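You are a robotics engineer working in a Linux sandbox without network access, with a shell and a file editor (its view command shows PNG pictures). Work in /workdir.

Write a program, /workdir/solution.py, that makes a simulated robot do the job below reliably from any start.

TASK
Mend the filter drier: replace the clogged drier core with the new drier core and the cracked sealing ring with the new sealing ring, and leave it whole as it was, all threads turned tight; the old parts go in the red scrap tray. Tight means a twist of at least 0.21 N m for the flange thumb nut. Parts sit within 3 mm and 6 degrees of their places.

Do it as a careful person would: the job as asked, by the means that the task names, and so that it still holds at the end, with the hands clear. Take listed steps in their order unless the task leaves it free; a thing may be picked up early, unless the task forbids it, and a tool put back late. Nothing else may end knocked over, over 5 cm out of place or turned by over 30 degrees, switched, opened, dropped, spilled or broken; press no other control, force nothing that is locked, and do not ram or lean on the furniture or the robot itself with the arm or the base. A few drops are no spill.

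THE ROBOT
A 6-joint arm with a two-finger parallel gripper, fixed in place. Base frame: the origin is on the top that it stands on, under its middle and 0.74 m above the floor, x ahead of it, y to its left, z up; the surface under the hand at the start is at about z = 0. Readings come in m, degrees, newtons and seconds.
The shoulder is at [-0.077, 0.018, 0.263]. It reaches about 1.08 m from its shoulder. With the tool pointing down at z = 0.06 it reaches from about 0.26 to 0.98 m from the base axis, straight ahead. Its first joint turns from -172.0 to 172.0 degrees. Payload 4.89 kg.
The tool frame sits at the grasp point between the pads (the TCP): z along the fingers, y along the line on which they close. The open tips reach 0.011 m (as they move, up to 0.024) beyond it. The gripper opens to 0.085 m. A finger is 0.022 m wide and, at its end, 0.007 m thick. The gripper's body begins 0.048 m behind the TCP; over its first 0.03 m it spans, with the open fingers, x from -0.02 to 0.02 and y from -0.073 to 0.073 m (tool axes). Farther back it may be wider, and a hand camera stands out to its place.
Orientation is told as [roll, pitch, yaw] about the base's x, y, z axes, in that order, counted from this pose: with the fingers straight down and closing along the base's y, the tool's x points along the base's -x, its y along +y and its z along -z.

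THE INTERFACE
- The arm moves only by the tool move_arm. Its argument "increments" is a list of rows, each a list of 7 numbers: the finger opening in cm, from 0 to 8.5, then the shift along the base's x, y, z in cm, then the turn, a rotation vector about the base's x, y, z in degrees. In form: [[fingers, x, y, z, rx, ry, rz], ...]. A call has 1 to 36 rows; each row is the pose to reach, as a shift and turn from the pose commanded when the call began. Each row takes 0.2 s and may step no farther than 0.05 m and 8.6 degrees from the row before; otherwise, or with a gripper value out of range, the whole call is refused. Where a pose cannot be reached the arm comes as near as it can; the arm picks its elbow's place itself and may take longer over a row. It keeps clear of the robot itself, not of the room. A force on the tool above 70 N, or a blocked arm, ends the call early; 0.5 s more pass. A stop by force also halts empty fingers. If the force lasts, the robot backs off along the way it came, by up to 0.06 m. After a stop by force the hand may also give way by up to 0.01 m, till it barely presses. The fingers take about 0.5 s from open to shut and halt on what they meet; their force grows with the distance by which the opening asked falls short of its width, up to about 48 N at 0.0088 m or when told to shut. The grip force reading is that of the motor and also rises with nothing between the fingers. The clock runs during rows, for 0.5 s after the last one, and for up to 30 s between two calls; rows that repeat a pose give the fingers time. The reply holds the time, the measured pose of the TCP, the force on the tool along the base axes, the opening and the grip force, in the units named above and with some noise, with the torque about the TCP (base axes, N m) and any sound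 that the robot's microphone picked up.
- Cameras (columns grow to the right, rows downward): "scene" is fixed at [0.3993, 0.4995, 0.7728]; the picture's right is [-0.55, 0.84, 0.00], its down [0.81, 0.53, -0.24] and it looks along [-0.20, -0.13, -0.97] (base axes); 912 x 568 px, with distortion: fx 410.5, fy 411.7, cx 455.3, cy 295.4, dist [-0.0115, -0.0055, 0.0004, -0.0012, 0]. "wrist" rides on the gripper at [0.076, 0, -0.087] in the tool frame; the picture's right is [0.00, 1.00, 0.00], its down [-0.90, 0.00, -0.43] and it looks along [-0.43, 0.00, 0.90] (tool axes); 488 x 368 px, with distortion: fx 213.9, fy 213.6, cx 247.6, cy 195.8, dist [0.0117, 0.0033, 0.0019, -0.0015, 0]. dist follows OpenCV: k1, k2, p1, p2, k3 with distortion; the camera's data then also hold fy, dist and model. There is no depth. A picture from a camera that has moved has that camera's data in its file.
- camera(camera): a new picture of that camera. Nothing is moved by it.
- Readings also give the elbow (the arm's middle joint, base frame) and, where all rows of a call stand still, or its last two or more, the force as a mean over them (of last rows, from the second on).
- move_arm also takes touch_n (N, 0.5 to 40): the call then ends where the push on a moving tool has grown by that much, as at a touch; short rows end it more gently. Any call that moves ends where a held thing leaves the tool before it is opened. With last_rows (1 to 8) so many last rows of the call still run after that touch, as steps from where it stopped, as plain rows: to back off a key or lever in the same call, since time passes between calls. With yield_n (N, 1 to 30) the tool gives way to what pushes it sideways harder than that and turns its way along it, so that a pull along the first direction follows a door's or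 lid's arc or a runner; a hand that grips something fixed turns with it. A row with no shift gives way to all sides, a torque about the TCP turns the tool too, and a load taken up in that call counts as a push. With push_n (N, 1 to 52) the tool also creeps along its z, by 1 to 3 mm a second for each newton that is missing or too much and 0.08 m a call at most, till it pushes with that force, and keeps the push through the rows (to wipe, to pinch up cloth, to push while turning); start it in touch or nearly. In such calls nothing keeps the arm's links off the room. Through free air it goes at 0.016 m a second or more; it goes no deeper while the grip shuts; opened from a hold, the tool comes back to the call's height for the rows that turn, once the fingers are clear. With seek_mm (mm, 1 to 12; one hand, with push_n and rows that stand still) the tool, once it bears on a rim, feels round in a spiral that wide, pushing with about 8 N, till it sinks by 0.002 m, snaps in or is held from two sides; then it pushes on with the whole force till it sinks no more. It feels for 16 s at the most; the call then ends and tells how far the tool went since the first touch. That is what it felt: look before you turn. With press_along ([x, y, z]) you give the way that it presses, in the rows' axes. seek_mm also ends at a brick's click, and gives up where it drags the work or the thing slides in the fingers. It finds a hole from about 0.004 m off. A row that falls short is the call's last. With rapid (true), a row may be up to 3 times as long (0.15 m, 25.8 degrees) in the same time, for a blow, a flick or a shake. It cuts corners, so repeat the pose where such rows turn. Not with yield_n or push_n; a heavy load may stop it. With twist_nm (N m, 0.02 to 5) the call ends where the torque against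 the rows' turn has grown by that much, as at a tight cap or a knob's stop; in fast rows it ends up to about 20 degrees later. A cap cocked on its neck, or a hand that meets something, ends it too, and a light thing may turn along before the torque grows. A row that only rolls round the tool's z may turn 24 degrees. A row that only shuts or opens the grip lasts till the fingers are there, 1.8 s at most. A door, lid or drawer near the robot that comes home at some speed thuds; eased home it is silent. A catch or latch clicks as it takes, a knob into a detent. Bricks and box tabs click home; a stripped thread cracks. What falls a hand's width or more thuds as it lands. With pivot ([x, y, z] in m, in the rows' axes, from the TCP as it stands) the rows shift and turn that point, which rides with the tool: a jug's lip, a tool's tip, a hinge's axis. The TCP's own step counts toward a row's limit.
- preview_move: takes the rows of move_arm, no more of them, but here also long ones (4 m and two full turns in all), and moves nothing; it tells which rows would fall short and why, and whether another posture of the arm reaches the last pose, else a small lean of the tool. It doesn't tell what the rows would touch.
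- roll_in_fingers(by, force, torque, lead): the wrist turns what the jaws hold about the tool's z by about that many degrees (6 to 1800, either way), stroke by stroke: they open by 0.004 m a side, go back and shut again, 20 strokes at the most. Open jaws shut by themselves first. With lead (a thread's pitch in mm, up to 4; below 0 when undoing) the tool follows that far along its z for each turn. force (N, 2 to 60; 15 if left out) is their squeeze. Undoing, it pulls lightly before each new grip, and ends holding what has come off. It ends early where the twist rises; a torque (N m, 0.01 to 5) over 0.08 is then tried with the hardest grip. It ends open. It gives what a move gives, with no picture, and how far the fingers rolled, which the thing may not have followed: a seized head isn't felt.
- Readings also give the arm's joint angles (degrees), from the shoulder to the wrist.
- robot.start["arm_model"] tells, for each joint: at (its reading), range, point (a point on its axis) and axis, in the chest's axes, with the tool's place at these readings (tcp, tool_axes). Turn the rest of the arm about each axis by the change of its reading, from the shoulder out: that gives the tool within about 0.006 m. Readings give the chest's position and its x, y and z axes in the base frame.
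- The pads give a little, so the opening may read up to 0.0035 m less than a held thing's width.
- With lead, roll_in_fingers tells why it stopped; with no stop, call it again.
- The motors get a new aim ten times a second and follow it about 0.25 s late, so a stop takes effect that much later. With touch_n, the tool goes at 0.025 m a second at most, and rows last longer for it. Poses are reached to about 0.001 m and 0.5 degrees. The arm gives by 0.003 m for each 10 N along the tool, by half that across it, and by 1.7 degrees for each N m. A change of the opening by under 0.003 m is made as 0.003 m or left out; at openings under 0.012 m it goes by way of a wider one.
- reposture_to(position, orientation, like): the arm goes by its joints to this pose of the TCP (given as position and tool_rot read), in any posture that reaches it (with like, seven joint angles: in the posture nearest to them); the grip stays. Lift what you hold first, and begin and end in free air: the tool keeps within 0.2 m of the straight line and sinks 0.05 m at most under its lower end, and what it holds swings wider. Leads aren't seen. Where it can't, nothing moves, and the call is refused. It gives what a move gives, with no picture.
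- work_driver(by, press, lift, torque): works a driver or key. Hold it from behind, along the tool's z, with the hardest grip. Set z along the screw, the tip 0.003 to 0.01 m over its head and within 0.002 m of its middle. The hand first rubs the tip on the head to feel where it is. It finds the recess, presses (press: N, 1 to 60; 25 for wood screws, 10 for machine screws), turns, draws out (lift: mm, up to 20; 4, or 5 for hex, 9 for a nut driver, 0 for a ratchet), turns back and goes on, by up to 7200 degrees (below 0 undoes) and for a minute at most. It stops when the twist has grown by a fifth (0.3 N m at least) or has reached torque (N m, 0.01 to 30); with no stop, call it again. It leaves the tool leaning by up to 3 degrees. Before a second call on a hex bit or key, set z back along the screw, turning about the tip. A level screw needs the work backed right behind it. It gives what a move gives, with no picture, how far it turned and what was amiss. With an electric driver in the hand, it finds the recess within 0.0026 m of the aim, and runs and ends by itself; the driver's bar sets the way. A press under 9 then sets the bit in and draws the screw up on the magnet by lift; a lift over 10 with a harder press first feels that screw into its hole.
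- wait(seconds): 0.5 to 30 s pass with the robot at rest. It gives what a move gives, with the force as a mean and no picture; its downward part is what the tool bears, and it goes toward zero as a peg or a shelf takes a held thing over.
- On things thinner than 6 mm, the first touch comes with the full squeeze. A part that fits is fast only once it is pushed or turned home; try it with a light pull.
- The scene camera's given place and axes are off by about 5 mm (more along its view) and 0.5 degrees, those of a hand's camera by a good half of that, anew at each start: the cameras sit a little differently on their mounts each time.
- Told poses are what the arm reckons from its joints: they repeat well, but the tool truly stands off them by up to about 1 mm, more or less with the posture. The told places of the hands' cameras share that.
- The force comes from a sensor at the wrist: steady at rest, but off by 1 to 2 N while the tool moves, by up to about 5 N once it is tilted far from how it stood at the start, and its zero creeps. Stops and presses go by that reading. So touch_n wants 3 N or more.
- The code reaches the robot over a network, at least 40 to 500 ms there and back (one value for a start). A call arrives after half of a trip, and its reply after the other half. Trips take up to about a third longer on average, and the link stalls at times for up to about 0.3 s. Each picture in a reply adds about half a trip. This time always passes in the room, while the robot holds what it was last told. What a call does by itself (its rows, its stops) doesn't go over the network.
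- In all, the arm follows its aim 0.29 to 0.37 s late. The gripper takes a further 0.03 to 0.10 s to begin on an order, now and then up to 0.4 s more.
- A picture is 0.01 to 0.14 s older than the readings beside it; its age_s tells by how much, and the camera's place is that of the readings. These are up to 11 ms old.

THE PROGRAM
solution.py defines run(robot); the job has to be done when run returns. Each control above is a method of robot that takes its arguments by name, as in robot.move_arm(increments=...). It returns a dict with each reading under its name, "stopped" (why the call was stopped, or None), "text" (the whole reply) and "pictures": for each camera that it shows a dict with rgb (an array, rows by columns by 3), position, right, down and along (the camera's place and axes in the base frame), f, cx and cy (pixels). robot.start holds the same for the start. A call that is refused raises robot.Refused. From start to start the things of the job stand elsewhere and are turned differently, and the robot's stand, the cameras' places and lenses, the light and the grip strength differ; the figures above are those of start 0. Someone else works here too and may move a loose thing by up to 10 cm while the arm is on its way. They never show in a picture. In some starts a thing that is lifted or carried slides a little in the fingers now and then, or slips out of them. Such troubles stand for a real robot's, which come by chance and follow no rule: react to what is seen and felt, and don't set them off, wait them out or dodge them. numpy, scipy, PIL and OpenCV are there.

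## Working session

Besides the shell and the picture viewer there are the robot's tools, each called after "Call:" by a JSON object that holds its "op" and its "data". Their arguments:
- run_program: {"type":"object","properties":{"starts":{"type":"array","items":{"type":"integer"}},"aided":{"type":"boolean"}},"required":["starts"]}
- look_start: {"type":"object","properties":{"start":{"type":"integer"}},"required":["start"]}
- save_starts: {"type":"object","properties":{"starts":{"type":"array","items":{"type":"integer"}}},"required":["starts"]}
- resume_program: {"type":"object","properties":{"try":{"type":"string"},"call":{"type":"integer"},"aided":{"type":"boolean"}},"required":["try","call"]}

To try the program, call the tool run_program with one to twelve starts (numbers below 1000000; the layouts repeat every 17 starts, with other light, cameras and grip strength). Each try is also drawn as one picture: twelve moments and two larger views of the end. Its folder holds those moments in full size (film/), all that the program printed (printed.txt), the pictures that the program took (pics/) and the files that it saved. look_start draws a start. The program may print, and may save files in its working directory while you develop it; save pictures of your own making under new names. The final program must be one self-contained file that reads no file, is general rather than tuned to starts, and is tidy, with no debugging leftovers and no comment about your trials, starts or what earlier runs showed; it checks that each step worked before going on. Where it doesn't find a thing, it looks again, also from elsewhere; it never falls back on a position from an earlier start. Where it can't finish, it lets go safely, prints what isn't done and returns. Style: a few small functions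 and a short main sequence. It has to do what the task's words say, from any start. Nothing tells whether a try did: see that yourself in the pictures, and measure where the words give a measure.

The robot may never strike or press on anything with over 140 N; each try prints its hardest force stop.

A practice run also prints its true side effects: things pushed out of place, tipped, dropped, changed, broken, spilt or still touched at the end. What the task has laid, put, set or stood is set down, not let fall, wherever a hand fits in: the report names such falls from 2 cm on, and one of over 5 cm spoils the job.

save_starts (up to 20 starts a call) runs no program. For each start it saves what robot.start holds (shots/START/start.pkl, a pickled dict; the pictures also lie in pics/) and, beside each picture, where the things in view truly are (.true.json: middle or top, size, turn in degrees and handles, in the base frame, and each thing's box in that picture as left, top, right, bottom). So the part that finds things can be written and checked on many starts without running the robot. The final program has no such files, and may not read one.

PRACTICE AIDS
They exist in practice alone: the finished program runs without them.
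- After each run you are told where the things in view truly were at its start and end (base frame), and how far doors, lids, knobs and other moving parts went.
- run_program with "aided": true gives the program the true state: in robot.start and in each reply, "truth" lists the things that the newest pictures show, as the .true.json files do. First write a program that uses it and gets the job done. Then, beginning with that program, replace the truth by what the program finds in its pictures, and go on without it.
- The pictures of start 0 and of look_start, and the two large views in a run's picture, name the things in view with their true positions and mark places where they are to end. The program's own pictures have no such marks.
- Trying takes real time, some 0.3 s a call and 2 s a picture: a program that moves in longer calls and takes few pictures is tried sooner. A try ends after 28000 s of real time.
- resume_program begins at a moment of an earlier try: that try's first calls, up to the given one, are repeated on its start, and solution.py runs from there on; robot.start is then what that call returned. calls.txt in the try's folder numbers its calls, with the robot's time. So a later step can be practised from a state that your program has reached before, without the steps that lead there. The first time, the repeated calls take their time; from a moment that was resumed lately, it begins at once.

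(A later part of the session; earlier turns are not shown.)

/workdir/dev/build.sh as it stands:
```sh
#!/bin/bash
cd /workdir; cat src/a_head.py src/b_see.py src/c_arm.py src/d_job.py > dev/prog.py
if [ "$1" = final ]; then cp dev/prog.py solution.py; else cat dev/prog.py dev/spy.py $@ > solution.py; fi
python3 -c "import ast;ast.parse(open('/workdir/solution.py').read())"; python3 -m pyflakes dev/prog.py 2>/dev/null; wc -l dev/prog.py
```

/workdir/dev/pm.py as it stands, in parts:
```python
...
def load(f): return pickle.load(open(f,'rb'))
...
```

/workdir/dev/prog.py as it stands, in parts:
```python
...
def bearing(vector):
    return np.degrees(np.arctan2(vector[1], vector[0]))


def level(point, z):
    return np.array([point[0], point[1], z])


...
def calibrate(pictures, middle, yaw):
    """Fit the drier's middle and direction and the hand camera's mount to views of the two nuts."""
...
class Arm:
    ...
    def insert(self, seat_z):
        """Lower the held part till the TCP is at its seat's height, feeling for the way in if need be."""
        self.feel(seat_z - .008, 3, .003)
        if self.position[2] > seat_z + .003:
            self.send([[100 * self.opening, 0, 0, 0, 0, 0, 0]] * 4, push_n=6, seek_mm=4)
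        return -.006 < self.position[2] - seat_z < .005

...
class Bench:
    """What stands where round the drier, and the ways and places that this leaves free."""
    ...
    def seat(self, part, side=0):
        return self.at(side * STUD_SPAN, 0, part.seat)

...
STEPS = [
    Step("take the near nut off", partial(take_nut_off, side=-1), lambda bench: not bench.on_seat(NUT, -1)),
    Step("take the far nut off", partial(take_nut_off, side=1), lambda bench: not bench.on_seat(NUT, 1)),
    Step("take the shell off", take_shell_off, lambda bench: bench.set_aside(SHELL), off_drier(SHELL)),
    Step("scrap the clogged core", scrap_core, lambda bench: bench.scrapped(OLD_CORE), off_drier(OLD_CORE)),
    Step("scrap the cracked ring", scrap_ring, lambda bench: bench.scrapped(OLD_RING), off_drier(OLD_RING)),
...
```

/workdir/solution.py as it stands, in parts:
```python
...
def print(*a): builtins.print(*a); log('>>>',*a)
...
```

Call:
{"op": "resume_program", "data": {"try": "050_start521", "call": 142, "aided": true}}

```text
start 521: the program ran to its end; ended at 701 s after 67 calls; force stops 0; side effects: none; picture: runs/063_start521/film.png
truly, at the start (base frame, m): new drier core middle [0.449, 0.035, 0.038], turned -163.0 degrees; new sealing ring middle [0.517, -0.395, 0.004], turned 1.0 degrees; drier shell middle [0.615, -0.219, 0.103], turned -45.0 degrees; flange thumb nut middle [0.576, -0.179, 0.058], turned -45.0 degrees; flange thumb nut middle [0.655, -0.259, 0.058], turned -45.0 degrees; cracked sealing ring middle [0.615, -0.219, 0.04], turned -45.0 degrees; scrap top [0.799, -0.403, 0.004], turned -45.0 degrees; drier leaflet middle [0.872, 0.038, 0.243], turned -45.0 degrees
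truly, at the end (base frame, m): new drier core middle [0.449, 0.035, 0.038], turned -163.0 degrees; new sealing ring middle [0.517, -0.395, 0.004], turned 1.0 degrees; drier shell middle [0.402, -0.262, 0.059], turned -45.0 degrees; flange thumb nut middle [0.568, 0.0, 0.008], turned -175.0 degrees; flange thumb nut middle [0.665, -0.354, 0.008], turned 77.0 degrees; clogged drier core middle [0.826, -0.429, 0.042], turned -46.0 degrees; cracked sealing ring middle [0.771, -0.377, 0.008], turned -51.0 degrees; scrap top [0.799, -0.403, 0.004], turned -45.0 degrees; drier leaflet middle [0.872, 0.038, 0.243], turned -45.0 degrees; red scrap tray middle [0.799, -0.403, 0.015], turned -45.0 degrees
Trying again: the cracked ring had to be put right.
Not done: take the near nut off, take the far nut off, take the shell off, scrap the clogged core, fit the new ring, fit the new core, fit the shell, tighten the far nut, tighten the near nut.
```

```bash
cd /workdir && dev/build.sh final && cp -r src src_v4 && awk 'length>120{print FILENAME":"FNR": "length}' solution.py; python3 - <<'E'
import ast,re,collections
s=open('/workdir/solution.py').read(); t=ast.parse(s)
names=[n.name for n in ast.walk(t) if isinstance(n,(ast.FunctionDef,ast.ClassDef))]+[x.id for n in t.body if isinstance(n,ast.Assign) for x in ast.walk(n.targets[0]) if isinstance(x,ast.Name)]+[a.asname or a.name for n in t.body if isinstance(n,(ast.Import,ast.ImportFrom)) for a in n.names]
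print([n for n in names if len(re.findall(r'\b'+n+r'\b',s))<2])
print(re.findall(r'open\(|pickle|truth',s))
E
```

```text
1243 dev/prog.py
['run']
[]
```

Call:
{"op": "run_program", "data": {"starts": [2000,2001,2002,2003,2004,2005,2006,2007,2008,2009,2010,2011]}}

```text
start 2000: the program ran to its end; ended at 1087 s after 361 calls; force stops 0; side effects: none; picture: runs/064_start2000/film.png
truly, at the start (base frame, m): new drier core middle [0.449, 0.035, 0.038], turned -163.0 degrees; new sealing ring middle [0.517, -0.395, 0.004], turned 1.0 degrees; drier shell middle [0.615, -0.219, 0.103], turned -45.0 degrees; flange thumb nut middle [0.576, -0.179, 0.058], turned -45.0 degrees; flange thumb nut middle [0.655, -0.259, 0.058], turned -45.0 degrees; cracked sealing ring middle [0.615, -0.219, 0.04], turned -45.0 degrees; scrap top [0.799, -0.403, 0.004], turned -45.0 degrees
truly, at the end (base frame, m): new sealing ring middle [0.616, -0.219, 0.04], turned 9.0 degrees; drier shell middle [0.615, -0.22, 0.103], turned -45.0 degrees; flange thumb nut middle [0.576, -0.179, 0.058], turned -167.0 degrees; flange thumb nut middle [0.655, -0.259, 0.058], turned 108.0 degrees; clogged drier core middle [0.826, -0.43, 0.042], turned -45.0 degrees; cracked sealing ring middle [0.773, -0.376, 0.008], turned -45.0 degrees; scrap top [0.799, -0.403, 0.004], turned -45.0 degrees; drier leaflet middle [0.872, 0.038, 0.243], turned -45.0 degrees; red scrap tray middle [0.799, -0.403, 0.015], turned -45.0 degrees
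Trying again: the shell has moved.
Trying again: the shell slipped.
Trying again: the shell had to be put right.
Done: the drier is mended and the old parts are in the tray.

start 2001: the program ran to its end; ended at 1161 s after 377 calls; force stops 0; side effects: none; picture: runs/064_start2001/film.png
truly, at the start (base frame, m): new drier core middle [0.011, 0.477, 0.038], turned -160.0 degrees; new sealing ring middle [0.291, 0.524, 0.004], turned 2.0 degrees; drier shell middle [0.169, 0.54, 0.103], turned 90.0 degrees; flange thumb nut middle [0.169, 0.484, 0.058], turned 90.0 degrees; flange thumb nut middle [0.169, 0.596, 0.058], turned 90.0 degrees; scrap top [0.169, 0.8, 0.004], turned 90.0 degrees
truly, at the end (base frame, m): drier shell middle [0.169, 0.54, 0.103], turned 90.0 degrees; flange thumb nut middle [0.169, 0.484, 0.058], turned -33.0 degrees; flange thumb nut middle [0.169, 0.596, 0.058], turned -18.0 degrees; clogged drier core middle [0.171, 0.834, 0.042], turned 90.0 degrees; cracked sealing ring middle [0.171, 0.762, 0.008], turned 90.0 degrees; scrap top [0.17, 0.8, 0.004], turned 90.0 degrees; drier leaflet middle [-0.194, 0.54, 0.243], turned 90.0 degrees; red scrap tray middle [0.17, 0.8, 0.015], turned 90.0 degrees
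Trying again: the thumb nut slipped.
Trying again: the thumb nut had to be put right.
Done: the drier is mended and the old parts are in the tray.

start 2002: the program ran to its end; ended at 1108 s after 342 calls; force stops 0; side effects: none; picture: runs/064_start2002/film.png
truly, at the start (base frame, m): new drier core middle [0.271, -0.395, 0.038], turned -151.0 degrees; new sealing ring middle [0.111, -0.59, 0.004], turned 174.0 degrees; drier shell middle [0.28, -0.59, 0.103], turned -90.0 degrees; flange thumb nut middle [0.28, -0.534, 0.058], turned -90.0 degrees; flange thumb nut middle [0.28, -0.646, 0.058], turned -90.0 degrees; scrap top [0.28, -0.85, 0.004], turned -90.0 degrees
truly, at the end (base frame, m): drier shell middle [0.279, -0.589, 0.103], turned -90.0 degrees; flange thumb nut middle [0.28, -0.534, 0.058], turned -47.0 degrees; flange thumb nut middle [0.28, -0.646, 0.058], turned -60.0 degrees; clogged drier core middle [0.278, -0.879, 0.042], turned -90.0 degrees; cracked sealing ring middle [0.28, -0.81, 0.008], turned 102.0 degrees; scrap top [0.28, -0.85, 0.004], turned -90.0 degrees; red scrap tray middle [0.28, -0.85, 0.015], turned -90.0 degrees
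Trying again: the cracked ring slipped.
Trying again: the cracked ring had to be put right.
Done: the drier is mended and the old parts are in the tray.

start 2003: the program ran to its end; ended at 1197 s after 534 calls; force stops 0; side effects: none; picture: runs/064_start2003/film.png
truly, at the start (base frame, m): new drier core middle [0.266, 0.396, 0.038], turned 37.0 degrees; new sealing ring middle [0.169, 0.33, 0.004], turned -84.0 degrees; drier shell middle [0.17, 0.49, 0.103], turned 90.0 degrees; flange thumb nut middle [0.17, 0.434, 0.058], turned 90.0 degrees; flange thumb nut middle [0.17, 0.546, 0.058], turned 90.0 degrees; scrap top [0.17, 0.75, 0.004], turned 90.0 degrees; drier leaflet middle [-0.181, 0.488, 0.243], turned 90.0 degrees
truly, at the end (base frame, m): new drier core middle [0.169, 0.49, 0.084], turned 29.0 degrees; new sealing ring middle [0.17, 0.49, 0.04], turned -64.0 degrees; drier shell middle [0.227, 0.529, 0.053], turned 72.0 degrees; flange thumb nut middle [0.061, 0.431, 0.008], turned -121.0 degrees; flange thumb nut middle [0.1, 0.611, 0.008], turned -53.0 degrees; clogged drier core middle [0.17, 0.788, 0.042], turned 90.0 degrees; cracked sealing ring middle [0.167, 0.712, 0.008], turned 90.0 degrees; scrap top [0.17, 0.75, 0.004], turned 90.0 degrees; drier leaflet middle [-0.181, 0.488, 0.243], turned 90.0 degrees; red scrap tray middle [0.17, 0.75, 0.015], turned 90.0 degrees
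Trying again: the shell slipped.
Trying again: the lying shell was not gripped.
Trying again: the lying shell was not gripped.
Trying again: the lying shell was not gripped.
Trying again: the lying shell was not gripped.
Trying again: the lying shell was not gripped.
Trying again: the lying shell was not gripped.
Trying again: the lying shell was not gripped.
Trying again: the lying shell was not gripped.
Trying again: the lying shell was not gripped.
Trying again: the lying shell was not gripped.
Trying again: the lying shell was not gripped.
Trying again: the lying shell was not gripped.
Trying again: the lying shell was not gripped.
Trying again: the lying shell was not gripped.
Trying again: the lying shell was not gripped.
Stopped: no try to fit the shell worked.
Not done: fit the shell, tighten the far nut, tighten the near nut.

start 2004: the program ran to its end; ended at 972 s after 297 calls; force stops 0; side effects: none; picture: runs/064_start2004/film.png
truly, at the start (base frame, m): new drier core middle [0.354, 0.277, 0.038], turned 43.0 degrees; new sealing ring middle [0.269, 0.319, 0.004], turned 20.0 degrees; drier shell middle [0.502, 0.332, 0.103], turned 45.0 degrees; flange thumb nut middle [0.462, 0.293, 0.058], turned 45.0 degrees; flange thumb nut middle [0.542, 0.372, 0.058], turned 45.0 degrees; scrap top [0.686, 0.516, 0.004], turned 45.0 degrees; drier leaflet middle [0.245, 0.59, 0.243], turned 45.0 degrees
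truly, at the end (base frame, m): drier shell middle [0.503, 0.333, 0.103], turned 45.0 degrees; flange thumb nut middle [0.462, 0.293, 0.058], turned -119.0 degrees; flange thumb nut middle [0.542, 0.372, 0.058], turned -107.0 degrees; clogged drier core middle [0.713, 0.543, 0.042], turned 45.0 degrees; cracked sealing ring middle [0.659, 0.49, 0.008], turned 45.0 degrees; scrap top [0.686, 0.516, 0.004], turned 45.0 degrees; drier leaflet middle [0.245, 0.59, 0.243], turned 45.0 degrees; red scrap tray middle [0.686, 0.516, 0.015], turned 45.0 degrees
Done: the drier is mended and the old parts are in the tray.

start 2005: the program ran to its end; ended at 1361 s after 670 calls; force stops 0; side effects: none; picture: runs/064_start2005/film.png
truly, at the start (base frame, m): new drier core middle [0.333, -0.414, 0.038], turned -4.0 degrees; new sealing ring middle [0.412, -0.725, 0.004], turned 127.0 degrees; drier shell middle [0.28, -0.59, 0.103], turned -90.0 degrees; flange thumb nut middle [0.28, -0.534, 0.058], turned -90.0 degrees; flange thumb nut middle [0.28, -0.646, 0.058], turned -90.0 degrees; scrap top [0.28, -0.85, 0.004], turned -90.0 degrees; drier leaflet middle [0.644, -0.59, 0.243], turned -90.0 degrees
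truly, at the end (base frame, m): new drier core middle [0.28, -0.59, 0.084], turned -3.0 degrees; new sealing ring middle [0.281, -0.59, 0.04], turned 128.0 degrees; drier shell middle [-0.01, -0.567, 0.029], turned -94.0 degrees; flange thumb nut middle [0.22, -0.46, 0.008], turned 132.0 degrees; flange thumb nut middle [0.22, -0.72, 0.008], turned -58.0 degrees; clogged drier core middle [0.28, -0.878, 0.042], turned -90.0 degrees; cracked sealing ring middle [0.28, -0.808, 0.008], turned -87.0 degrees; scrap top [0.28, -0.85, 0.004], turned -90.0 degrees; drier leaflet middle [0.644, -0.59, 0.243], turned -90.0 degrees; red scrap tray middle [0.28, -0.85, 0.015], turned -90.0 degrees
Trying again: the shell slipped.
Trying again: the cracked ring slipped.
Trying again: the cracked ring slipped.
Trying again: the cracked ring slipped.
Trying again: the cracked ring slipped.
Trying again: the cracked ring had to be put right.
Trying again: the cracked ring slipped.
Trying again: the hand did not get to [-0.013 -0.567  0.2  ].
Trying again: the hand did not get to [-0.014 -0.567  0.2  ].
Trying again: the hand did not get to [-0.014 -0.567  0.2  ].
Trying again: the hand did not get to [-0.013 -0.567  0.2  ].
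Trying again: the hand did not get to [-0.013 -0.567  0.2  ].
Trying again: the hand did not get to [-0.013 -0.568  0.2  ].
Trying again: the hand did not get to [-0.014 -0.567  0.2  ].
Trying again: the hand did not get to [-0.014 -0.567  0.2  ].
Trying again: the hand did not get to [-0.013 -0.567  0.2  ].
Trying again: the hand did not get to [-0.013 -0.568  0.2  ].
Trying again: the hand did not get to [-0.014 -0.567  0.2  ].
Trying again: the hand did not get to [-0.013 -0.567  0.2  ].
Trying again: the hand did not get to [-0.013 -0.568  0.2  ].
Trying again: the hand did not get to [-0.014 -0.567  0.2  ].
Trying again: the hand did not get to [-0.013 -0.567  0.2  ].
Trying again: the hand did not get to [-0.014 -0.567  0.2  ].
Stopped: no try to fit the shell worked.
Not done: fit the shell, tighten the far nut, tighten the near nut.

start 2006: the program ran to its end; ended at 964 s after 287 calls; force stops 0; side effects: none; picture: runs/064_start2006/film.png
truly, at the start (base frame, m): new drier core middle [0.262, 0.361, 0.038], turned 111.0 degrees; new sealing ring middle [0.019, 0.611, 0.004], turned 176.0 degrees; drier shell middle [0.17, 0.59, 0.103], turned 90.0 degrees; flange thumb nut middle [0.17, 0.534, 0.058], turned 90.0 degrees; flange thumb nut middle [0.17, 0.646, 0.058], turned 90.0 degrees; scrap top [0.17, 0.85, 0.004], turned 90.0 degrees; drier leaflet middle [-0.194, 0.59, 0.243], turned 90.0 degrees
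truly, at the end (base frame, m): drier shell middle [0.17, 0.59, 0.103], turned 90.0 degrees; flange thumb nut middle [0.17, 0.534, 0.058], turned -65.0 degrees; flange thumb nut middle [0.17, 0.646, 0.058], turned -61.0 degrees; clogged drier core middle [0.168, 0.889, 0.042], turned 90.0 degrees; cracked sealing ring middle [0.168, 0.814, 0.008], turned 90.0 degrees; scrap top [0.17, 0.85, 0.004], turned 90.0 degrees; drier leaflet middle [-0.194, 0.59, 0.243], turned 90.0 degrees; red scrap tray middle [0.17, 0.85, 0.015], turned 90.0 degrees
Done: the drier is mended and the old parts are in the tray.

start 2007: the program ran to its end; ended at 946 s after 288 calls; force stops 0; side effects: none; picture: runs/064_start2007/film.png
truly, at the start (base frame, m): new drier core middle [0.112, 0.394, 0.038], turned 25.0 degrees; new sealing ring middle [0.174, 0.665, 0.004], turned 100.0 degrees; drier shell middle [0.219, 0.54, 0.103], turned 90.0 degrees; flange thumb nut middle [0.219, 0.484, 0.058], turned 90.0 degrees; flange thumb nut middle [0.219, 0.596, 0.058], turned 90.0 degrees; scrap top [0.219, 0.8, 0.004], turned 90.0 degrees; drier leaflet middle [-0.144, 0.54, 0.243], turned 90.0 degrees
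truly, at the end (base frame, m): drier shell middle [0.219, 0.54, 0.103], turned 90.0 degrees; flange thumb nut middle [0.219, 0.484, 0.058], turned -75.0 degrees; flange thumb nut middle [0.219, 0.596, 0.058], turned -107.0 degrees; clogged drier core middle [0.22, 0.84, 0.042], turned 90.0 degrees; cracked sealing ring middle [0.221, 0.763, 0.008], turned 90.0 degrees; scrap top [0.219, 0.8, 0.004], turned 90.0 degrees; drier leaflet middle [-0.144, 0.54, 0.243], turned 90.0 degrees; red scrap tray middle [0.219, 0.8, 0.015], turned 90.0 degrees
Done: the drier is mended and the old parts are in the tray.

start 2008: the program ran to its end; ended at 1028 s after 280 calls; force stops 0; side effects: none; picture: runs/064_start2008/film.png
truly, at the start (base frame, m): new drier core middle [0.109, 0.72, 0.038], turned 1.0 degrees; new sealing ring middle [0.309, 0.449, 0.004], turned -85.0 degrees; drier shell middle [0.219, 0.59, 0.103], turned 90.0 degrees; flange thumb nut middle [0.219, 0.534, 0.058], turned 90.0 degrees; flange thumb nut middle [0.219, 0.646, 0.058], turned 90.0 degrees; scrap top [0.219, 0.85, 0.004], turned 90.0 degrees
truly, at the end (base frame, m): drier shell middle [0.22, 0.59, 0.103], turned 90.0 degrees; flange thumb nut middle [0.219, 0.534, 0.058], turned -33.0 degrees; flange thumb nut middle [0.219, 0.646, 0.058], turned -23.0 degrees; clogged drier core middle [0.219, 0.89, 0.042], turned 90.0 degrees; cracked sealing ring middle [0.217, 0.814, 0.008], turned 90.0 degrees; scrap top [0.219, 0.85, 0.004], turned 90.0 degrees; drier leaflet middle [-0.145, 0.59, 0.243], turned 90.0 degrees; red scrap tray middle [0.219, 0.85, 0.015], turned 90.0 degrees
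Done: the drier is mended and the old parts are in the tray.

start 2009: the program ran to its end; ended at 1070 s after 291 calls; force stops 0; side effects: none; picture: runs/064_start2009/film.png
truly, at the start (base frame, m): new drier core middle [0.524, 0.031, 0.038], turned 130.0 degrees; new sealing ring middle [0.391, -0.194, 0.004], turned -51.0 degrees; drier shell middle [0.615, -0.219, 0.103], turned -45.0 degrees; flange thumb nut middle [0.576, -0.179, 0.058], turned -45.0 degrees; flange thumb nut middle [0.655, -0.259, 0.058], turned -45.0 degrees; scrap top [0.799, -0.403, 0.004], turned -45.0 degrees; drier leaflet middle [0.872, 0.038, 0.243], turned -45.0 degrees
truly, at the end (base frame, m): drier shell middle [0.615, -0.22, 0.103], turned -45.0 degrees; flange thumb nut middle [0.576, -0.179, 0.058], turned 150.0 degrees; flange thumb nut middle [0.655, -0.259, 0.058], turned -91.0 degrees; clogged drier core middle [0.828, -0.429, 0.042], turned -45.0 degrees; cracked sealing ring middle [0.772, -0.376, 0.008], turned -45.0 degrees; scrap top [0.799, -0.403, 0.004], turned -45.0 degrees; drier leaflet middle [0.872, 0.038, 0.243], turned -45.0 degrees; red scrap tray middle [0.799, -0.403, 0.015], turned -45.0 degrees
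Trying again: the thumb nut slipped.
Done: the drier is mended and the old parts are in the tray.

start 2010: the program ran to its end; ended at 932 s after 280 calls; force stops 0; side effects: none; picture: runs/064_start2010/film.png
truly, at the start (base frame, m): new drier core middle [0.558, -0.041, 0.038], turned 5.0 degrees; new sealing ring middle [0.541, -0.275, 0.004], turned 27.0 degrees; drier shell middle [0.615, -0.219, 0.103], turned -45.0 degrees; flange thumb nut middle [0.576, -0.179, 0.058], turned -45.0 degrees; flange thumb nut middle [0.655, -0.259, 0.058], turned -45.0 degrees; scrap top [0.799, -0.403, 0.004], turned -45.0 degrees; drier leaflet middle [0.872, 0.038, 0.243], turned -45.0 degrees
truly, at the end (base frame, m): drier shell middle [0.615, -0.219, 0.103], turned -45.0 degrees; flange thumb nut middle [0.576, -0.179, 0.058], turned 150.0 degrees; flange thumb nut middle [0.655, -0.259, 0.058], turned 133.0 degrees; clogged drier core middle [0.824, -0.428, 0.042], turned -45.0 degrees; cracked sealing ring middle [0.772, -0.376, 0.008], turned -45.0 degrees; scrap top [0.799, -0.403, 0.004], turned -45.0 degrees; drier leaflet middle [0.872, 0.038, 0.243], turned -45.0 degrees; red scrap tray middle [0.799, -0.403, 0.015], turned -45.0 degrees
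Done: the drier is mended and the old parts are in the tray.

start 2011: the program ran to its end; ended at 1410 s after 590 calls; force stops 0; side effects: none; picture: runs/064_start2011/film.png
truly, at the start (base frame, m): new drier core middle [0.245, 0.713, 0.038], turned 121.0 degrees; new sealing ring middle [0.357, 0.615, 0.004], turned 154.0 degrees; drier shell middle [0.17, 0.59, 0.103], turned 90.0 degrees; flange thumb nut middle [0.17, 0.534, 0.058], turned 90.0 degrees; flange thumb nut middle [0.17, 0.646, 0.058], turned 90.0 degrees; scrap top [0.17, 0.85, 0.004], turned 90.0 degrees; drier leaflet middle [-0.194, 0.59, 0.243], turned 90.0 degrees
truly, at the end (base frame, m): drier shell middle [0.17, 0.591, 0.103], turned 90.0 degrees; flange thumb nut middle [0.17, 0.534, 0.058], turned -78.0 degrees; flange thumb nut middle [0.17, 0.646, 0.058], turned -32.0 degrees; clogged drier core middle [0.169, 0.859, 0.042], turned 90.0 degrees; cracked sealing ring middle [0.167, 0.785, 0.008], turned 149.0 degrees; scrap top [0.169, 0.822, 0.004], turned 90.0 degrees; red scrap tray middle [0.169, 0.822, 0.015], turned 90.0 degrees; drier leaflet middle [-0.194, 0.59, 0.243], turned 90.0 degrees
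Trying again: the shell slipped.
Trying again: the cracked ring slipped.
Trying again: the cracked ring was not gripped.
Trying again: the cracked ring was not gripped.
Trying again: the lying shell slipped.
Trying again: the lying shell slipped.
Trying again: the lying shell slipped.
Trying again: the lying shell slipped.
Trying again: the lying shell slipped.
Trying again: the shell had to be put right.
Trying again: the shell slipped.
Done: the drier is mended and the old parts are in the tray.
```

View /workdir/runs/064_start2003/film.png

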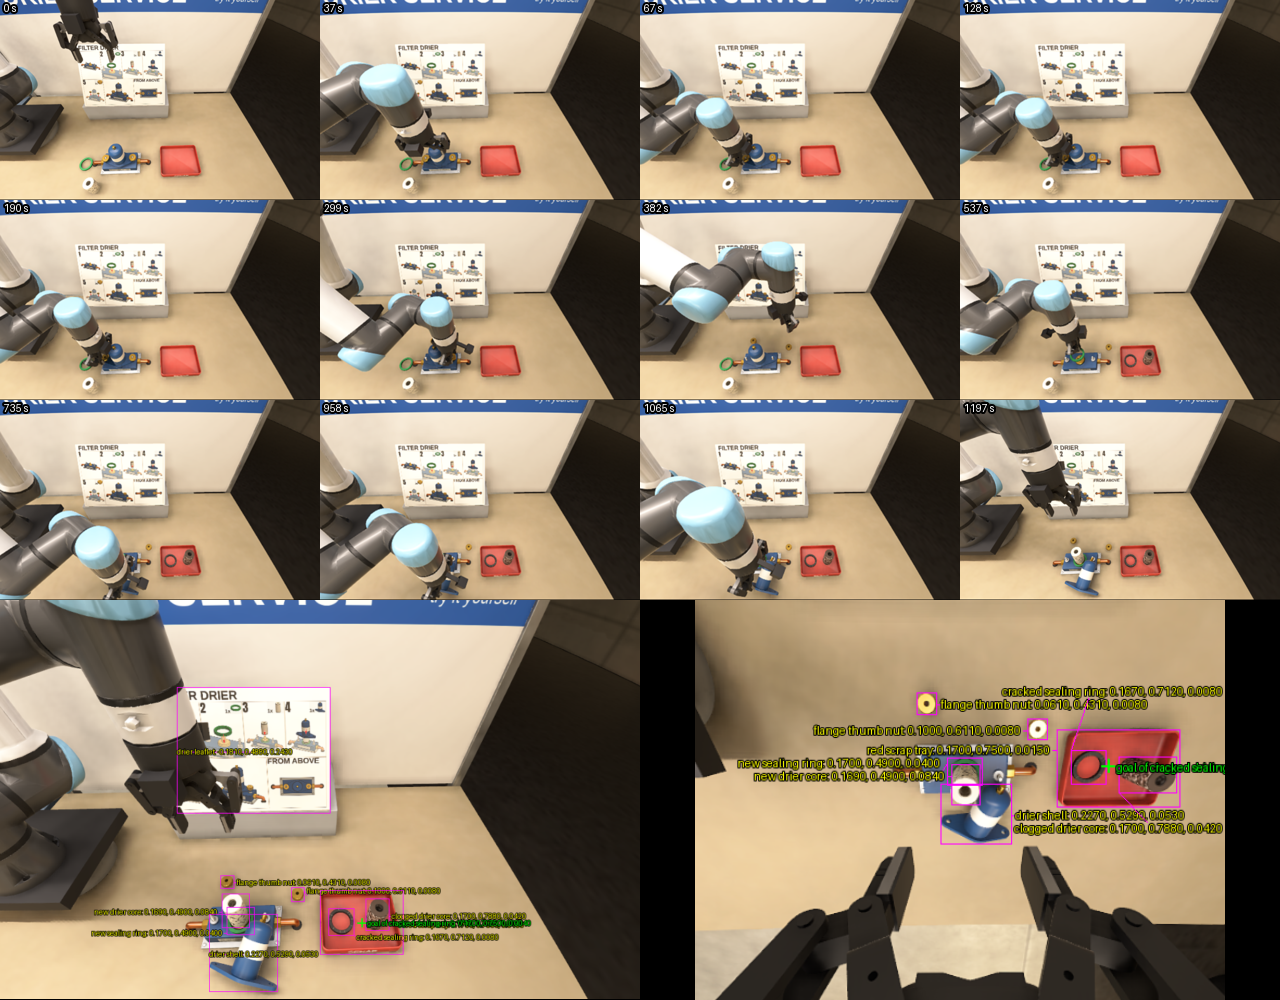

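View /workdir/runs/064_start2005/film.png

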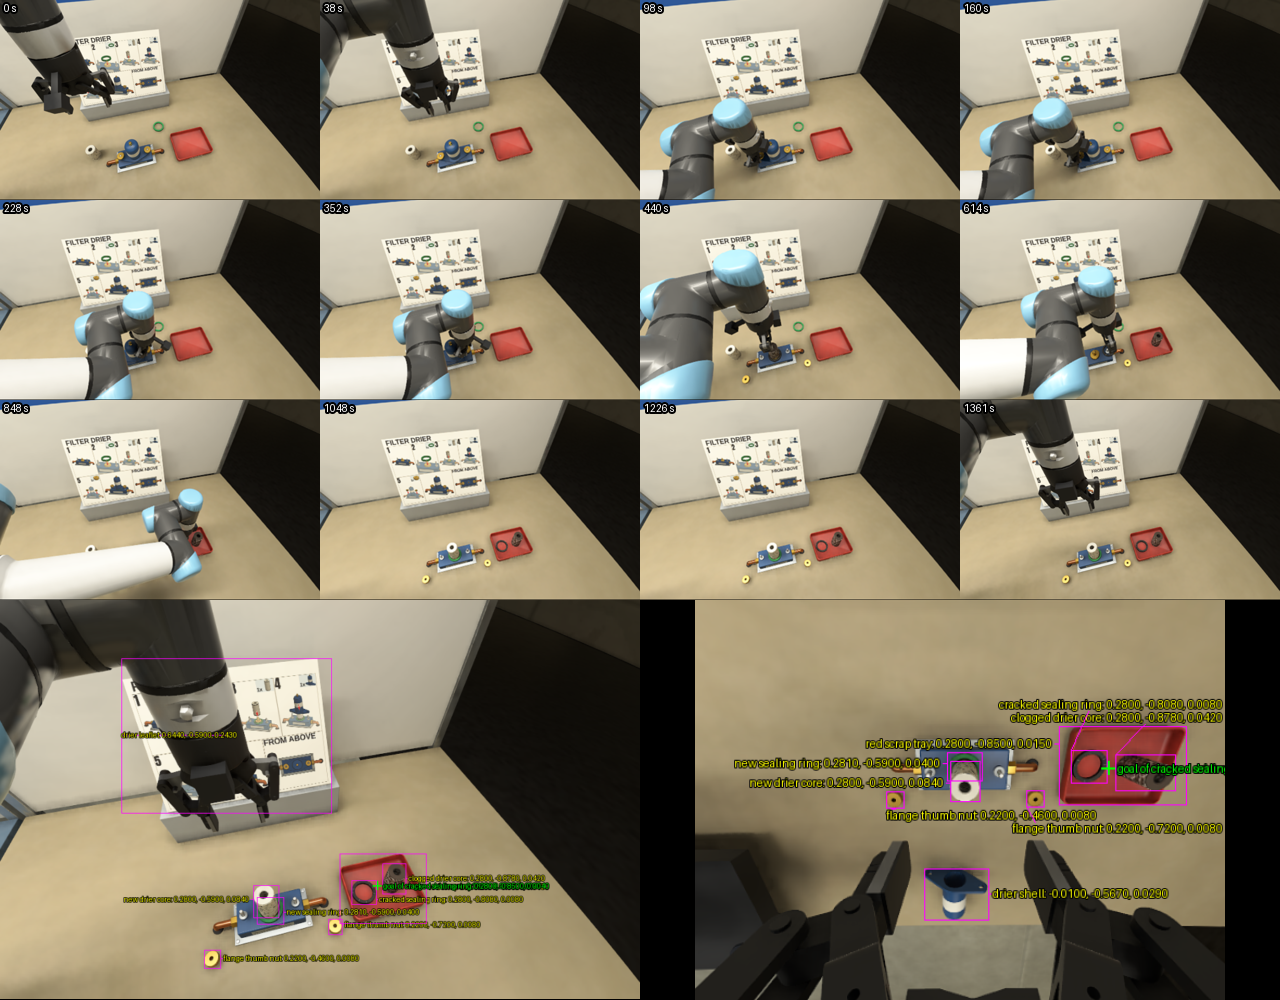

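```bash
cd /workdir && ls runs/064_start2003 runs/064_start2003/film; ls runs/064_start2003/pics | grep png | tr '\n' ' ' | cut -c1-1500; cat runs/064_start2003/pics/$(ls runs/064_start2003/pics | grep json | tail -1)
```

```text
runs/064_start2003:
calls.txt
film
film.png
pics
printed.txt
solution.py

runs/064_start2003/film:
00_0s.png
01_37s.png
02_67s.png
03_128s.png
04_190s.png
05_299s.png
06_382s.png
07_537s.png
08_735s.png
09_958s.png
10_1065s.png
11_1197s.png
000_scene.png 000_wrist.png 001_scene.png 004_wrist.png 010_wrist.png 012_wrist.png 014_wrist.png 019_wrist.png 021_wrist.png 024_wrist.png 073_wrist.png 115_wrist.png 132_wrist.png 136_wrist.png 147_wrist.png 153_wrist.png 156_wrist.png 167_wrist.png 173_wrist.png 177_wrist.png 181_wrist.png 184_wrist.png 196_wrist.png 199_wrist.png 203_wrist.png 207_wrist.png 213_wrist.png 218_wrist.png 221_wrist.png 225_wrist.png 228_wrist.png 230_wrist.png 233_wrist.png 241_wrist.png 245_wrist.png 247_wrist.png 249_wrist.png 251_wrist.png 253_wrist.png 255_wrist.png 265_wrist.png 268_wrist.png 270_wrist.png 272_wrist.png 274_wrist.png 276_wrist.png 278_wrist.png 288_wrist.png 291_wrist.png 293_wrist.png 295_wrist.png 297_wrist.png 299_wrist.png 301_wrist.png 311_wrist.png 314_wrist.png 316_wrist.png 318_wrist.png 320_wrist.png 322_wrist.png 324_wrist.png 334_wrist.png 337_wrist.png 339_wrist.png 341_wrist.png 343_wrist.png 345_wrist.png 347_wrist.png 357_wrist.png 360_wrist.png 362_wrist.png 364_wrist.png 366_wrist.png 368_wrist.png 370_wrist.png 379_wrist.png 382_wrist.png 385_wrist.png 387_wrist.png 389_wrist.png 391_wrist.png 393_wrist.png 402_wrist.png 405_wrist.png 407_wrist.png 409_wrist.png 411_wrist.png 414_wrist.png 416_wrist.png 425_wrist.png 428_wrist.png 430_wrist.png 432_wrist.png 434_wrist.png 436_wrist.png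 438_wrist.png 448_wrist.png 451_wrist.png 453_wrist.png 455_wrist.png 457_wrist.png 459_wrist.png 461_wrist.png 470_wrist.png 474_wrist.png 476_wrist.png 478_wrist.png 48
{"position": [0.0638, 0.4891, 0.4159], "right": [0.0046, 1.0, 0.0063], "down": [0.9021, -0.0069, 0.4315], "along": [0.4315, 0.0038, -0.9021], "f": 213.9, "cx": 247.6, "cy": 195.8, "fy": 213.6, "dist": [0.0117, 0.0033, 0.0019, -0.0015, 0], "model": "radial", "age_s": 0.043}
```

```bash
cd /workdir && cat > dev/mkstate.py <<'E'
"""mkstate.py RUN START STEPINDEX CALL: writes a state file for a run of the clean program; lists its pictures"""
import sys,glob,json,pickle,numpy as np
from PIL import Image
sys.path.insert(0,'/workdir/dev'); import prog as P
def pics(r):
    fs=sorted(glob.glob(r+'/pics/*.png'),key=lambda f:int(f.split('/')[-1].split('_')[0]))[2:]
    calls=[int(l.split()[0]) for l in open(r+'/calls.txt') if 'camera' in l]
    out=[]
    for f,c in zip(fs,calls):
        d=json.load(open(f[:-4]+'.json')); d['rgb']=np.array(Image.open(f).convert('RGB')); d['position']=np.array(d['position']); d['call']=c; d['file']=f
        if 'wrist' in f: out.append(d)
    return out
def bench(ps):
    i=next(i for i,p in enumerate(ps) if abs(p['position'][2]-.287)<.006); four=ps[i:i+4]
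    m=P.level(np.mean([p['position'] for p in four],0),0); yaw=P.bearing(four[0]['position']-four[1]['position'])-90
    m,yaw,mount=P.calibrate(four,m,yaw); return P.Bench(m,yaw),mount
if __name__=='__main__':
    r=f'/workdir/runs/{sys.argv[1]}_start{sys.argv[2]}'; ps=pics(r); b,mount=bench(ps)
    if len(sys.argv)<4:
        print(' '.join('%d:(%d,%d,%d)'%(p['call'],*(1000*np.array([(p['position']-b.middle)@b.along,(p['position']-b.middle)@b.across,p['position'][2]]))) if p['position'][2]<.4 else 's%d'%p['call'] for p in ps[5:130])); sys.exit()
    k,call=map(int,sys.argv[3:5])
    fixed=[(t.part.name,t.place.tolist(),b.yaw) for t in b.fixed[k+1:]]
    for j,(p,at) in {3:(P.OLD_CORE,b.at(.29,0,P.TRAY_FLOOR)),4:(P.OLD_RING,b.at(.22,0,P.TRAY_FLOOR)),5:(P.NEW_RING,b.seat(P.NEW_RING)),6:(P.NEW_CORE,b.seat(P.NEW_CORE)),7:(P.SHELL,b.seat(P.SHELL)),8:(P.NUT,b.seat(P.NUT,1))}.items():
        if j<k: fixed.append((p.name,at.tolist(),b.yaw))
    pickle.dump(dict(n=call,mount=mount,opening=.06,middle=b.middle,yaw=b.yaw,fixed=fixed,nut_places=b.nut_places,turns=b.turns,step=P.STEPS[k].name),open(r+'/state_%03d.pk'%call,'wb'))
E
for s in 2003 2005 2011; do python3 dev/mkstate.py 064 $s | cut -c1-1250; echo; done
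```

```text
16:(1,119,285) s18 s51 s84 s100 s103 113:(222,0,202) 119:(221,0,231) s122 132:(144,2,174) 138:(145,1,164) s141 145:(-223,48,169) 148:(-224,47,133) 159:(-75,0,196) s162 166:(-165,-120,237) 169:(-164,-122,201) 175:(-75,-1,219) 180:(-75,-1,273) s183 s186 189:(36,-166,285) 191:(39,-179,287) 194:(-37,-181,243) s202 205:(20,-85,286) 207:(21,-94,286) 209:(21,-94,286) 211:(21,-95,286) 213:(21,-96,333) 215:(20,-97,332) s224 227:(20,-85,286) 229:(22,-94,285) 231:(22,-94,285) 233:(21,-96,286) 235:(21,-96,333) 237:(21,-97,333) s246 249:(20,-86,286) 251:(21,-94,286) 253:(22,-95,285) 255:(21,-96,285) 257:(22,-95,333) 259:(19,-99,333) s268 271:(21,-86,286) 273:(21,-95,286) 275:(23,-95,286) 277:(22,-96,286) 279:(21,-96,333) 281:(18,-97,332) s290 293:(21,-85,287) 295:(21,-94,285) 297:(21,-94,285) 299:(22,-95,286) 301:(22,-95,333) 303:(21,-99,333) s312 315:(20,-85,286) 317:(21,-95,285) 319:(22,-95,286) 321:(21,-95,286) 323:(21,-95,333) 325:(21,-98,333) s334 337:(21,-85,286) 339:(22,-95,285) 341:(22,-96,286) 343:(22,-96,286) 345:(20,-95,332) 347:(20,-97,332) s356 359:(21,-85,286) 361:(22,-94,286) 363:(21,-95,285) 365:(23,-95,285) 367:(20,-95,333) 369:(18,-97,333) s378 381:(21,-85,286) 383:(22,-94,286) 385:(22,-94,286) 387:(21,-95,286) 389:(20,-95,33

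15:(1,110,286) s17 s50 s86 s99 109:(210,-1,202) 115:(211,-2,230) s118 s121 s134 s137 s139 s141 s143 148:(34,61,236) 150:(-17,-20,236) 152:(54,-86,236) s164 s167 s169 s171 s174 179:(38,78,236) 181:(-11,-5,236) 183:(62,-69,235) s195 s198 s200 s202 s204 209:(26,72,235) 211:(-23,-11,236) 213:(50,-75,237) s225 s228 s230 s232 s235 240:(26,72,236) 242:(-24,-11,236) 244:(49,-75,236) s261 265:(-46,140,169) 268:(-44,141,134) s276 280:(-46,168,168) 283:(-44,167,134) 288:(142,20,174) 294:(141,-1,163) s297 s300 304:(61,106,168) 307:(59,108,134) 318:(-75,-1,196) s321 s324 328:(-250,50,236) 331:(-250,52,202) 337:(-75,0,218) 342:(-76,0,273) s345 s348 351:(-18,-237,285) 353:(-20,-269,287) 355:(-20,-272,286) 357:(-21,-272,286) 359:(-21,-271,332) 362:(-22,-283,332) s368 371:(-17,-238,286) 373:(-20,-270,286) 375:(-20,-272,285) 377:(-20,-271,287) 379:(-21,-272,332) 382:(-21,-283,333) s388 391:(-16,-238,286) 393:(-21,-269,286) 395:(-20,-273,286) 397:(-21,-272,285) 399:(-21,-272,334) 402:(-22,-282,333) s408 411:(-17,-238,285) 413:(-20,-269,286) 415:(-20,-273,286) 417:(-21,-272,286) 419:(-21,-271,332) 422:(-22,-282,332) s428 431:(-16,-238,286) 433:(-20,-269,285) 435:(-21,-272,285) 437:(-21,-271,287) 439:(-21,-272,332) 442:(-22,-282,332) s448 451:(-18,-23

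15:(4,118,287) s17 s51 s88 s103 113:(220,-1,202) 119:(221,-1,231) s122 s125 s138 142:(52,32,169) 145:(52,34,133) s151 156:(130,134,236) 158:(51,77,236) 160:(95,-10,236) s171 175:(48,59,177) 179:(50,58,142) 191:(39,70,168) 194:(40,81,135) 199:(119,23,177) 205:(118,0,164) s208 s211 215:(-50,-212,169) 218:(-51,-210,134) 229:(-75,0,196) s232 236:(47,-87,236) 239:(47,-89,201) 245:(-75,0,218) 250:(-76,-1,273) s253 256:(-119,-292,286) 258:(-144,-323,286) 260:(-147,-325,286) 262:(-147,-327,284) 264:(-147,-326,333) 266:(-155,-347,333) s282 285:(-122,-147,287) 287:(-143,-198,286) 289:(-143,-199,285) 291:(-142,-198,287) 293:(-144,-198,332) 295:(-150,-221,334) s311 s314 s316 s318 s320 323:(-127,-211,285) 325:(-133,-206,286) 327:(-134,-207,286) 329:(-135,-206,286) 331:(-135,-205,332) 333:(-153,-222,332) s349 352:(-92,-193,286) 354:(-116,-212,286) 356:(-130,-217,286) 358:(-129,-218,286) 360:(-131,-217,333) 362:(-154,-220,333) s378 s381 s383 s385 s387 390:(-119,-230,286) 392:(-129,-227,286) 394:(-131,-228,285) 396:(-130,-227,286) 398:(-131,-227,333) 400:(-152,-220,333) s416 419:(-91,-179,286) 421:(-113,-201,286) 423:(-130,-204,285) 425:(-129,-204,286) 427:(-129,-205,332) 429:(-153,-209,333) s457 s460 s462 s464 s466 469:(-194,-261,285) 471:(-203,
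```

```bash
cd /workdir && python3 dev/mkstate.py 064 2003 7 202; python3 dev/mkstate.py 064 2005 7 348; python3 dev/mkstate.py 064 2011 7 253; python3 dev/mkstate.py 064 2005 4 130;  python3 dev/resume2.py 1 064:2003:202 064:2005:348 064:2011:253 064:2005:134 && echo "TRIES=3" >> dev/state.py && dev/build.sh dev/state.py
```

```text
064:2003:202 629.2 fit the shell
064:2005:348 960.0 fit the shell
064:2011:253 676.4 fit the shell
064:2005:134 510.9 scrap the cracked ring
1243 dev/prog.py
```

Call:
{"op": "resume_program", "data": {"try": "064_start2005", "call": 348, "aided": true}}

```text
start 2005: the program ran to its end; ended at 1039 s after 64 calls; force stops 0; side effects: none; picture: runs/065_start2005/film.png
truly, at the start (base frame, m): new drier core middle [0.333, -0.414, 0.038], turned -4.0 degrees; new sealing ring middle [0.412, -0.725, 0.004], turned 127.0 degrees; drier shell middle [0.28, -0.59, 0.103], turned -90.0 degrees; flange thumb nut middle [0.28, -0.534, 0.058], turned -90.0 degrees; flange thumb nut middle [0.28, -0.646, 0.058], turned -90.0 degrees; scrap top [0.28, -0.85, 0.004], turned -90.0 degrees; drier leaflet middle [0.644, -0.59, 0.243], turned -90.0 degrees
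truly, at the end (base frame, m): new drier core middle [0.28, -0.59, 0.084], turned -3.0 degrees; new sealing ring middle [0.281, -0.59, 0.04], turned 128.0 degrees; drier shell middle [-0.01, -0.567, 0.029], turned -94.0 degrees; flange thumb nut middle [0.22, -0.46, 0.008], turned 132.0 degrees; flange thumb nut middle [0.22, -0.72, 0.008], turned -58.0 degrees; clogged drier core middle [0.28, -0.878, 0.042], turned -90.0 degrees; cracked sealing ring middle [0.28, -0.808, 0.008], turned -87.0 degrees; scrap top [0.28, -0.85, 0.004], turned -90.0 degrees; drier leaflet middle [0.644, -0.59, 0.243], turned -90.0 degrees; red scrap tray middle [0.28, -0.85, 0.015], turned -90.0 degrees
Trying again: the hand did not get to [-0.013 -0.567  0.2  ].
Trying again: the hand did not get to [-0.013 -0.567  0.2  ].
Trying again: the hand did not get to [-0.014 -0.567  0.2  ].
Stopped: no try to fit the shell worked.
Not done: take the near nut off, take the far nut off, take the shell off, scrap the clogged core, scrap the cracked ring, fit the new ring, fit the new core, fit the shell, tighten the far nut, tighten the near nut.
```

Call:
{"op": "resume_program", "data": {"try": "064_start2003", "call": 202, "aided": true}}

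```text
start 2003: the program ran to its end; ended at 745 s after 70 calls; force stops 0; side effects: none; picture: runs/066_start2003/film.png
truly, at the start (base frame, m): new drier core middle [0.266, 0.396, 0.038], turned 37.0 degrees; new sealing ring middle [0.169, 0.33, 0.004], turned -84.0 degrees; drier shell middle [0.17, 0.49, 0.103], turned 90.0 degrees; flange thumb nut middle [0.17, 0.434, 0.058], turned 90.0 degrees; flange thumb nut middle [0.17, 0.546, 0.058], turned 90.0 degrees; scrap top [0.17, 0.75, 0.004], turned 90.0 degrees; drier leaflet middle [-0.181, 0.488, 0.243], turned 90.0 degrees
truly, at the end (base frame, m): new drier core middle [0.169, 0.49, 0.084], turned 29.0 degrees; new sealing ring middle [0.17, 0.49, 0.04], turned -64.0 degrees; drier shell middle [0.226, 0.529, 0.054], turned 73.0 degrees; flange thumb nut middle [0.061, 0.431, 0.008], turned -121.0 degrees; flange thumb nut middle [0.1, 0.611, 0.008], turned -53.0 degrees; clogged drier core middle [0.17, 0.788, 0.042], turned 90.0 degrees; cracked sealing ring middle [0.167, 0.712, 0.008], turned 90.0 degrees; scrap top [0.17, 0.75, 0.004], turned 90.0 degrees; drier leaflet middle [-0.181, 0.488, 0.243], turned 90.0 degrees; red scrap tray middle [0.17, 0.75, 0.015], turned 90.0 degrees
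Trying again: the lying shell was not gripped.
Trying again: the lying shell was not gripped.
Trying again: the lying shell was not gripped.
Stopped: no try to fit the shell worked.
Not done: take the near nut off, take the far nut off, take the shell off, scrap the clogged core, scrap the cracked ring, fit the new ring, fit the new core, fit the shell, tighten the far nut, tighten the near nut.
```

Call:
{"op": "resume_program", "data": {"try": "064_start2011", "call": 253, "aided": true}}

```text
start 2011: the program ran to its end; ended at 858 s after 121 calls; force stops 0; side effects: none; picture: runs/067_start2011/film.png
truly, at the start (base frame, m): new drier core middle [0.245, 0.713, 0.038], turned 121.0 degrees; new sealing ring middle [0.357, 0.615, 0.004], turned 154.0 degrees; drier shell middle [0.17, 0.59, 0.103], turned 90.0 degrees; flange thumb nut middle [0.17, 0.534, 0.058], turned 90.0 degrees; flange thumb nut middle [0.17, 0.646, 0.058], turned 90.0 degrees; scrap top [0.17, 0.85, 0.004], turned 90.0 degrees; drier leaflet middle [-0.194, 0.59, 0.243], turned 90.0 degrees
truly, at the end (base frame, m): new drier core middle [0.169, 0.591, 0.084], turned 110.0 degrees; new sealing ring middle [0.17, 0.59, 0.04], turned 153.0 degrees; drier shell middle [0.444, 0.392, 0.059], turned 109.0 degrees; flange thumb nut middle [0.23, 0.46, 0.008], turned -50.0 degrees; clogged drier core middle [0.169, 0.859, 0.042], turned 90.0 degrees; cracked sealing ring middle [0.167, 0.785, 0.008], turned 149.0 degrees; scrap top [0.169, 0.822, 0.004], turned 90.0 degrees; red scrap tray middle [0.169, 0.822, 0.015], turned 90.0 degrees
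Trying again: the lying shell slipped.
Trying again: the lying shell slipped.
Trying again: the shell had to be put right.
Stopped: no try to fit the shell worked.
Not done: take the near nut off, take the far nut off, take the shell off, scrap the clogged core, scrap the cracked ring, fit the new ring, fit the new core, fit the shell, tighten the far nut, tighten the near nut.
```

Call:
{"op": "resume_program", "data": {"try": "064_start2005", "call": 134, "aided": true}}

```text
start 2005: the program ran to its end; ended at 726 s after 101 calls; force stops 0; side effects: none; picture: runs/068_start2005/film.png
truly, at the start (base frame, m): new drier core middle [0.333, -0.414, 0.038], turned -4.0 degrees; new sealing ring middle [0.412, -0.725, 0.004], turned 127.0 degrees; drier shell middle [0.28, -0.59, 0.103], turned -90.0 degrees; flange thumb nut middle [0.28, -0.534, 0.058], turned -90.0 degrees; flange thumb nut middle [0.28, -0.646, 0.058], turned -90.0 degrees; scrap top [0.28, -0.85, 0.004], turned -90.0 degrees; drier leaflet middle [0.644, -0.59, 0.243], turned -90.0 degrees
truly, at the end (base frame, m): new drier core middle [0.333, -0.414, 0.038], turned -4.0 degrees; new sealing ring middle [0.412, -0.725, 0.004], turned 127.0 degrees; drier shell middle [-0.01, -0.567, 0.029], turned -94.0 degrees; flange thumb nut middle [0.22, -0.46, 0.008], turned 132.0 degrees; flange thumb nut middle [0.22, -0.72, 0.008], turned -58.0 degrees; clogged drier core middle [0.28, -0.878, 0.042], turned -90.0 degrees; cracked sealing ring middle [0.4, -0.619, 0.004], turned -130.0 degrees; scrap top [0.28, -0.85, 0.004], turned -90.0 degrees; drier leaflet middle [0.644, -0.59, 0.243], turned -90.0 degrees; red scrap tray middle [0.28, -0.85, 0.015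], turned -90.0 degrees
Trying again: the cracked ring slipped.
Trying again: the cracked ring does not come off.
Trying again: the cracked ring had to be put right.
Not done: take the near nut off, take the far nut off, take the shell off, scrap the clogged core, scrap the cracked ring, fit the new ring, fit the new core, fit the shell, tighten the far nut, tighten the near nut.
```

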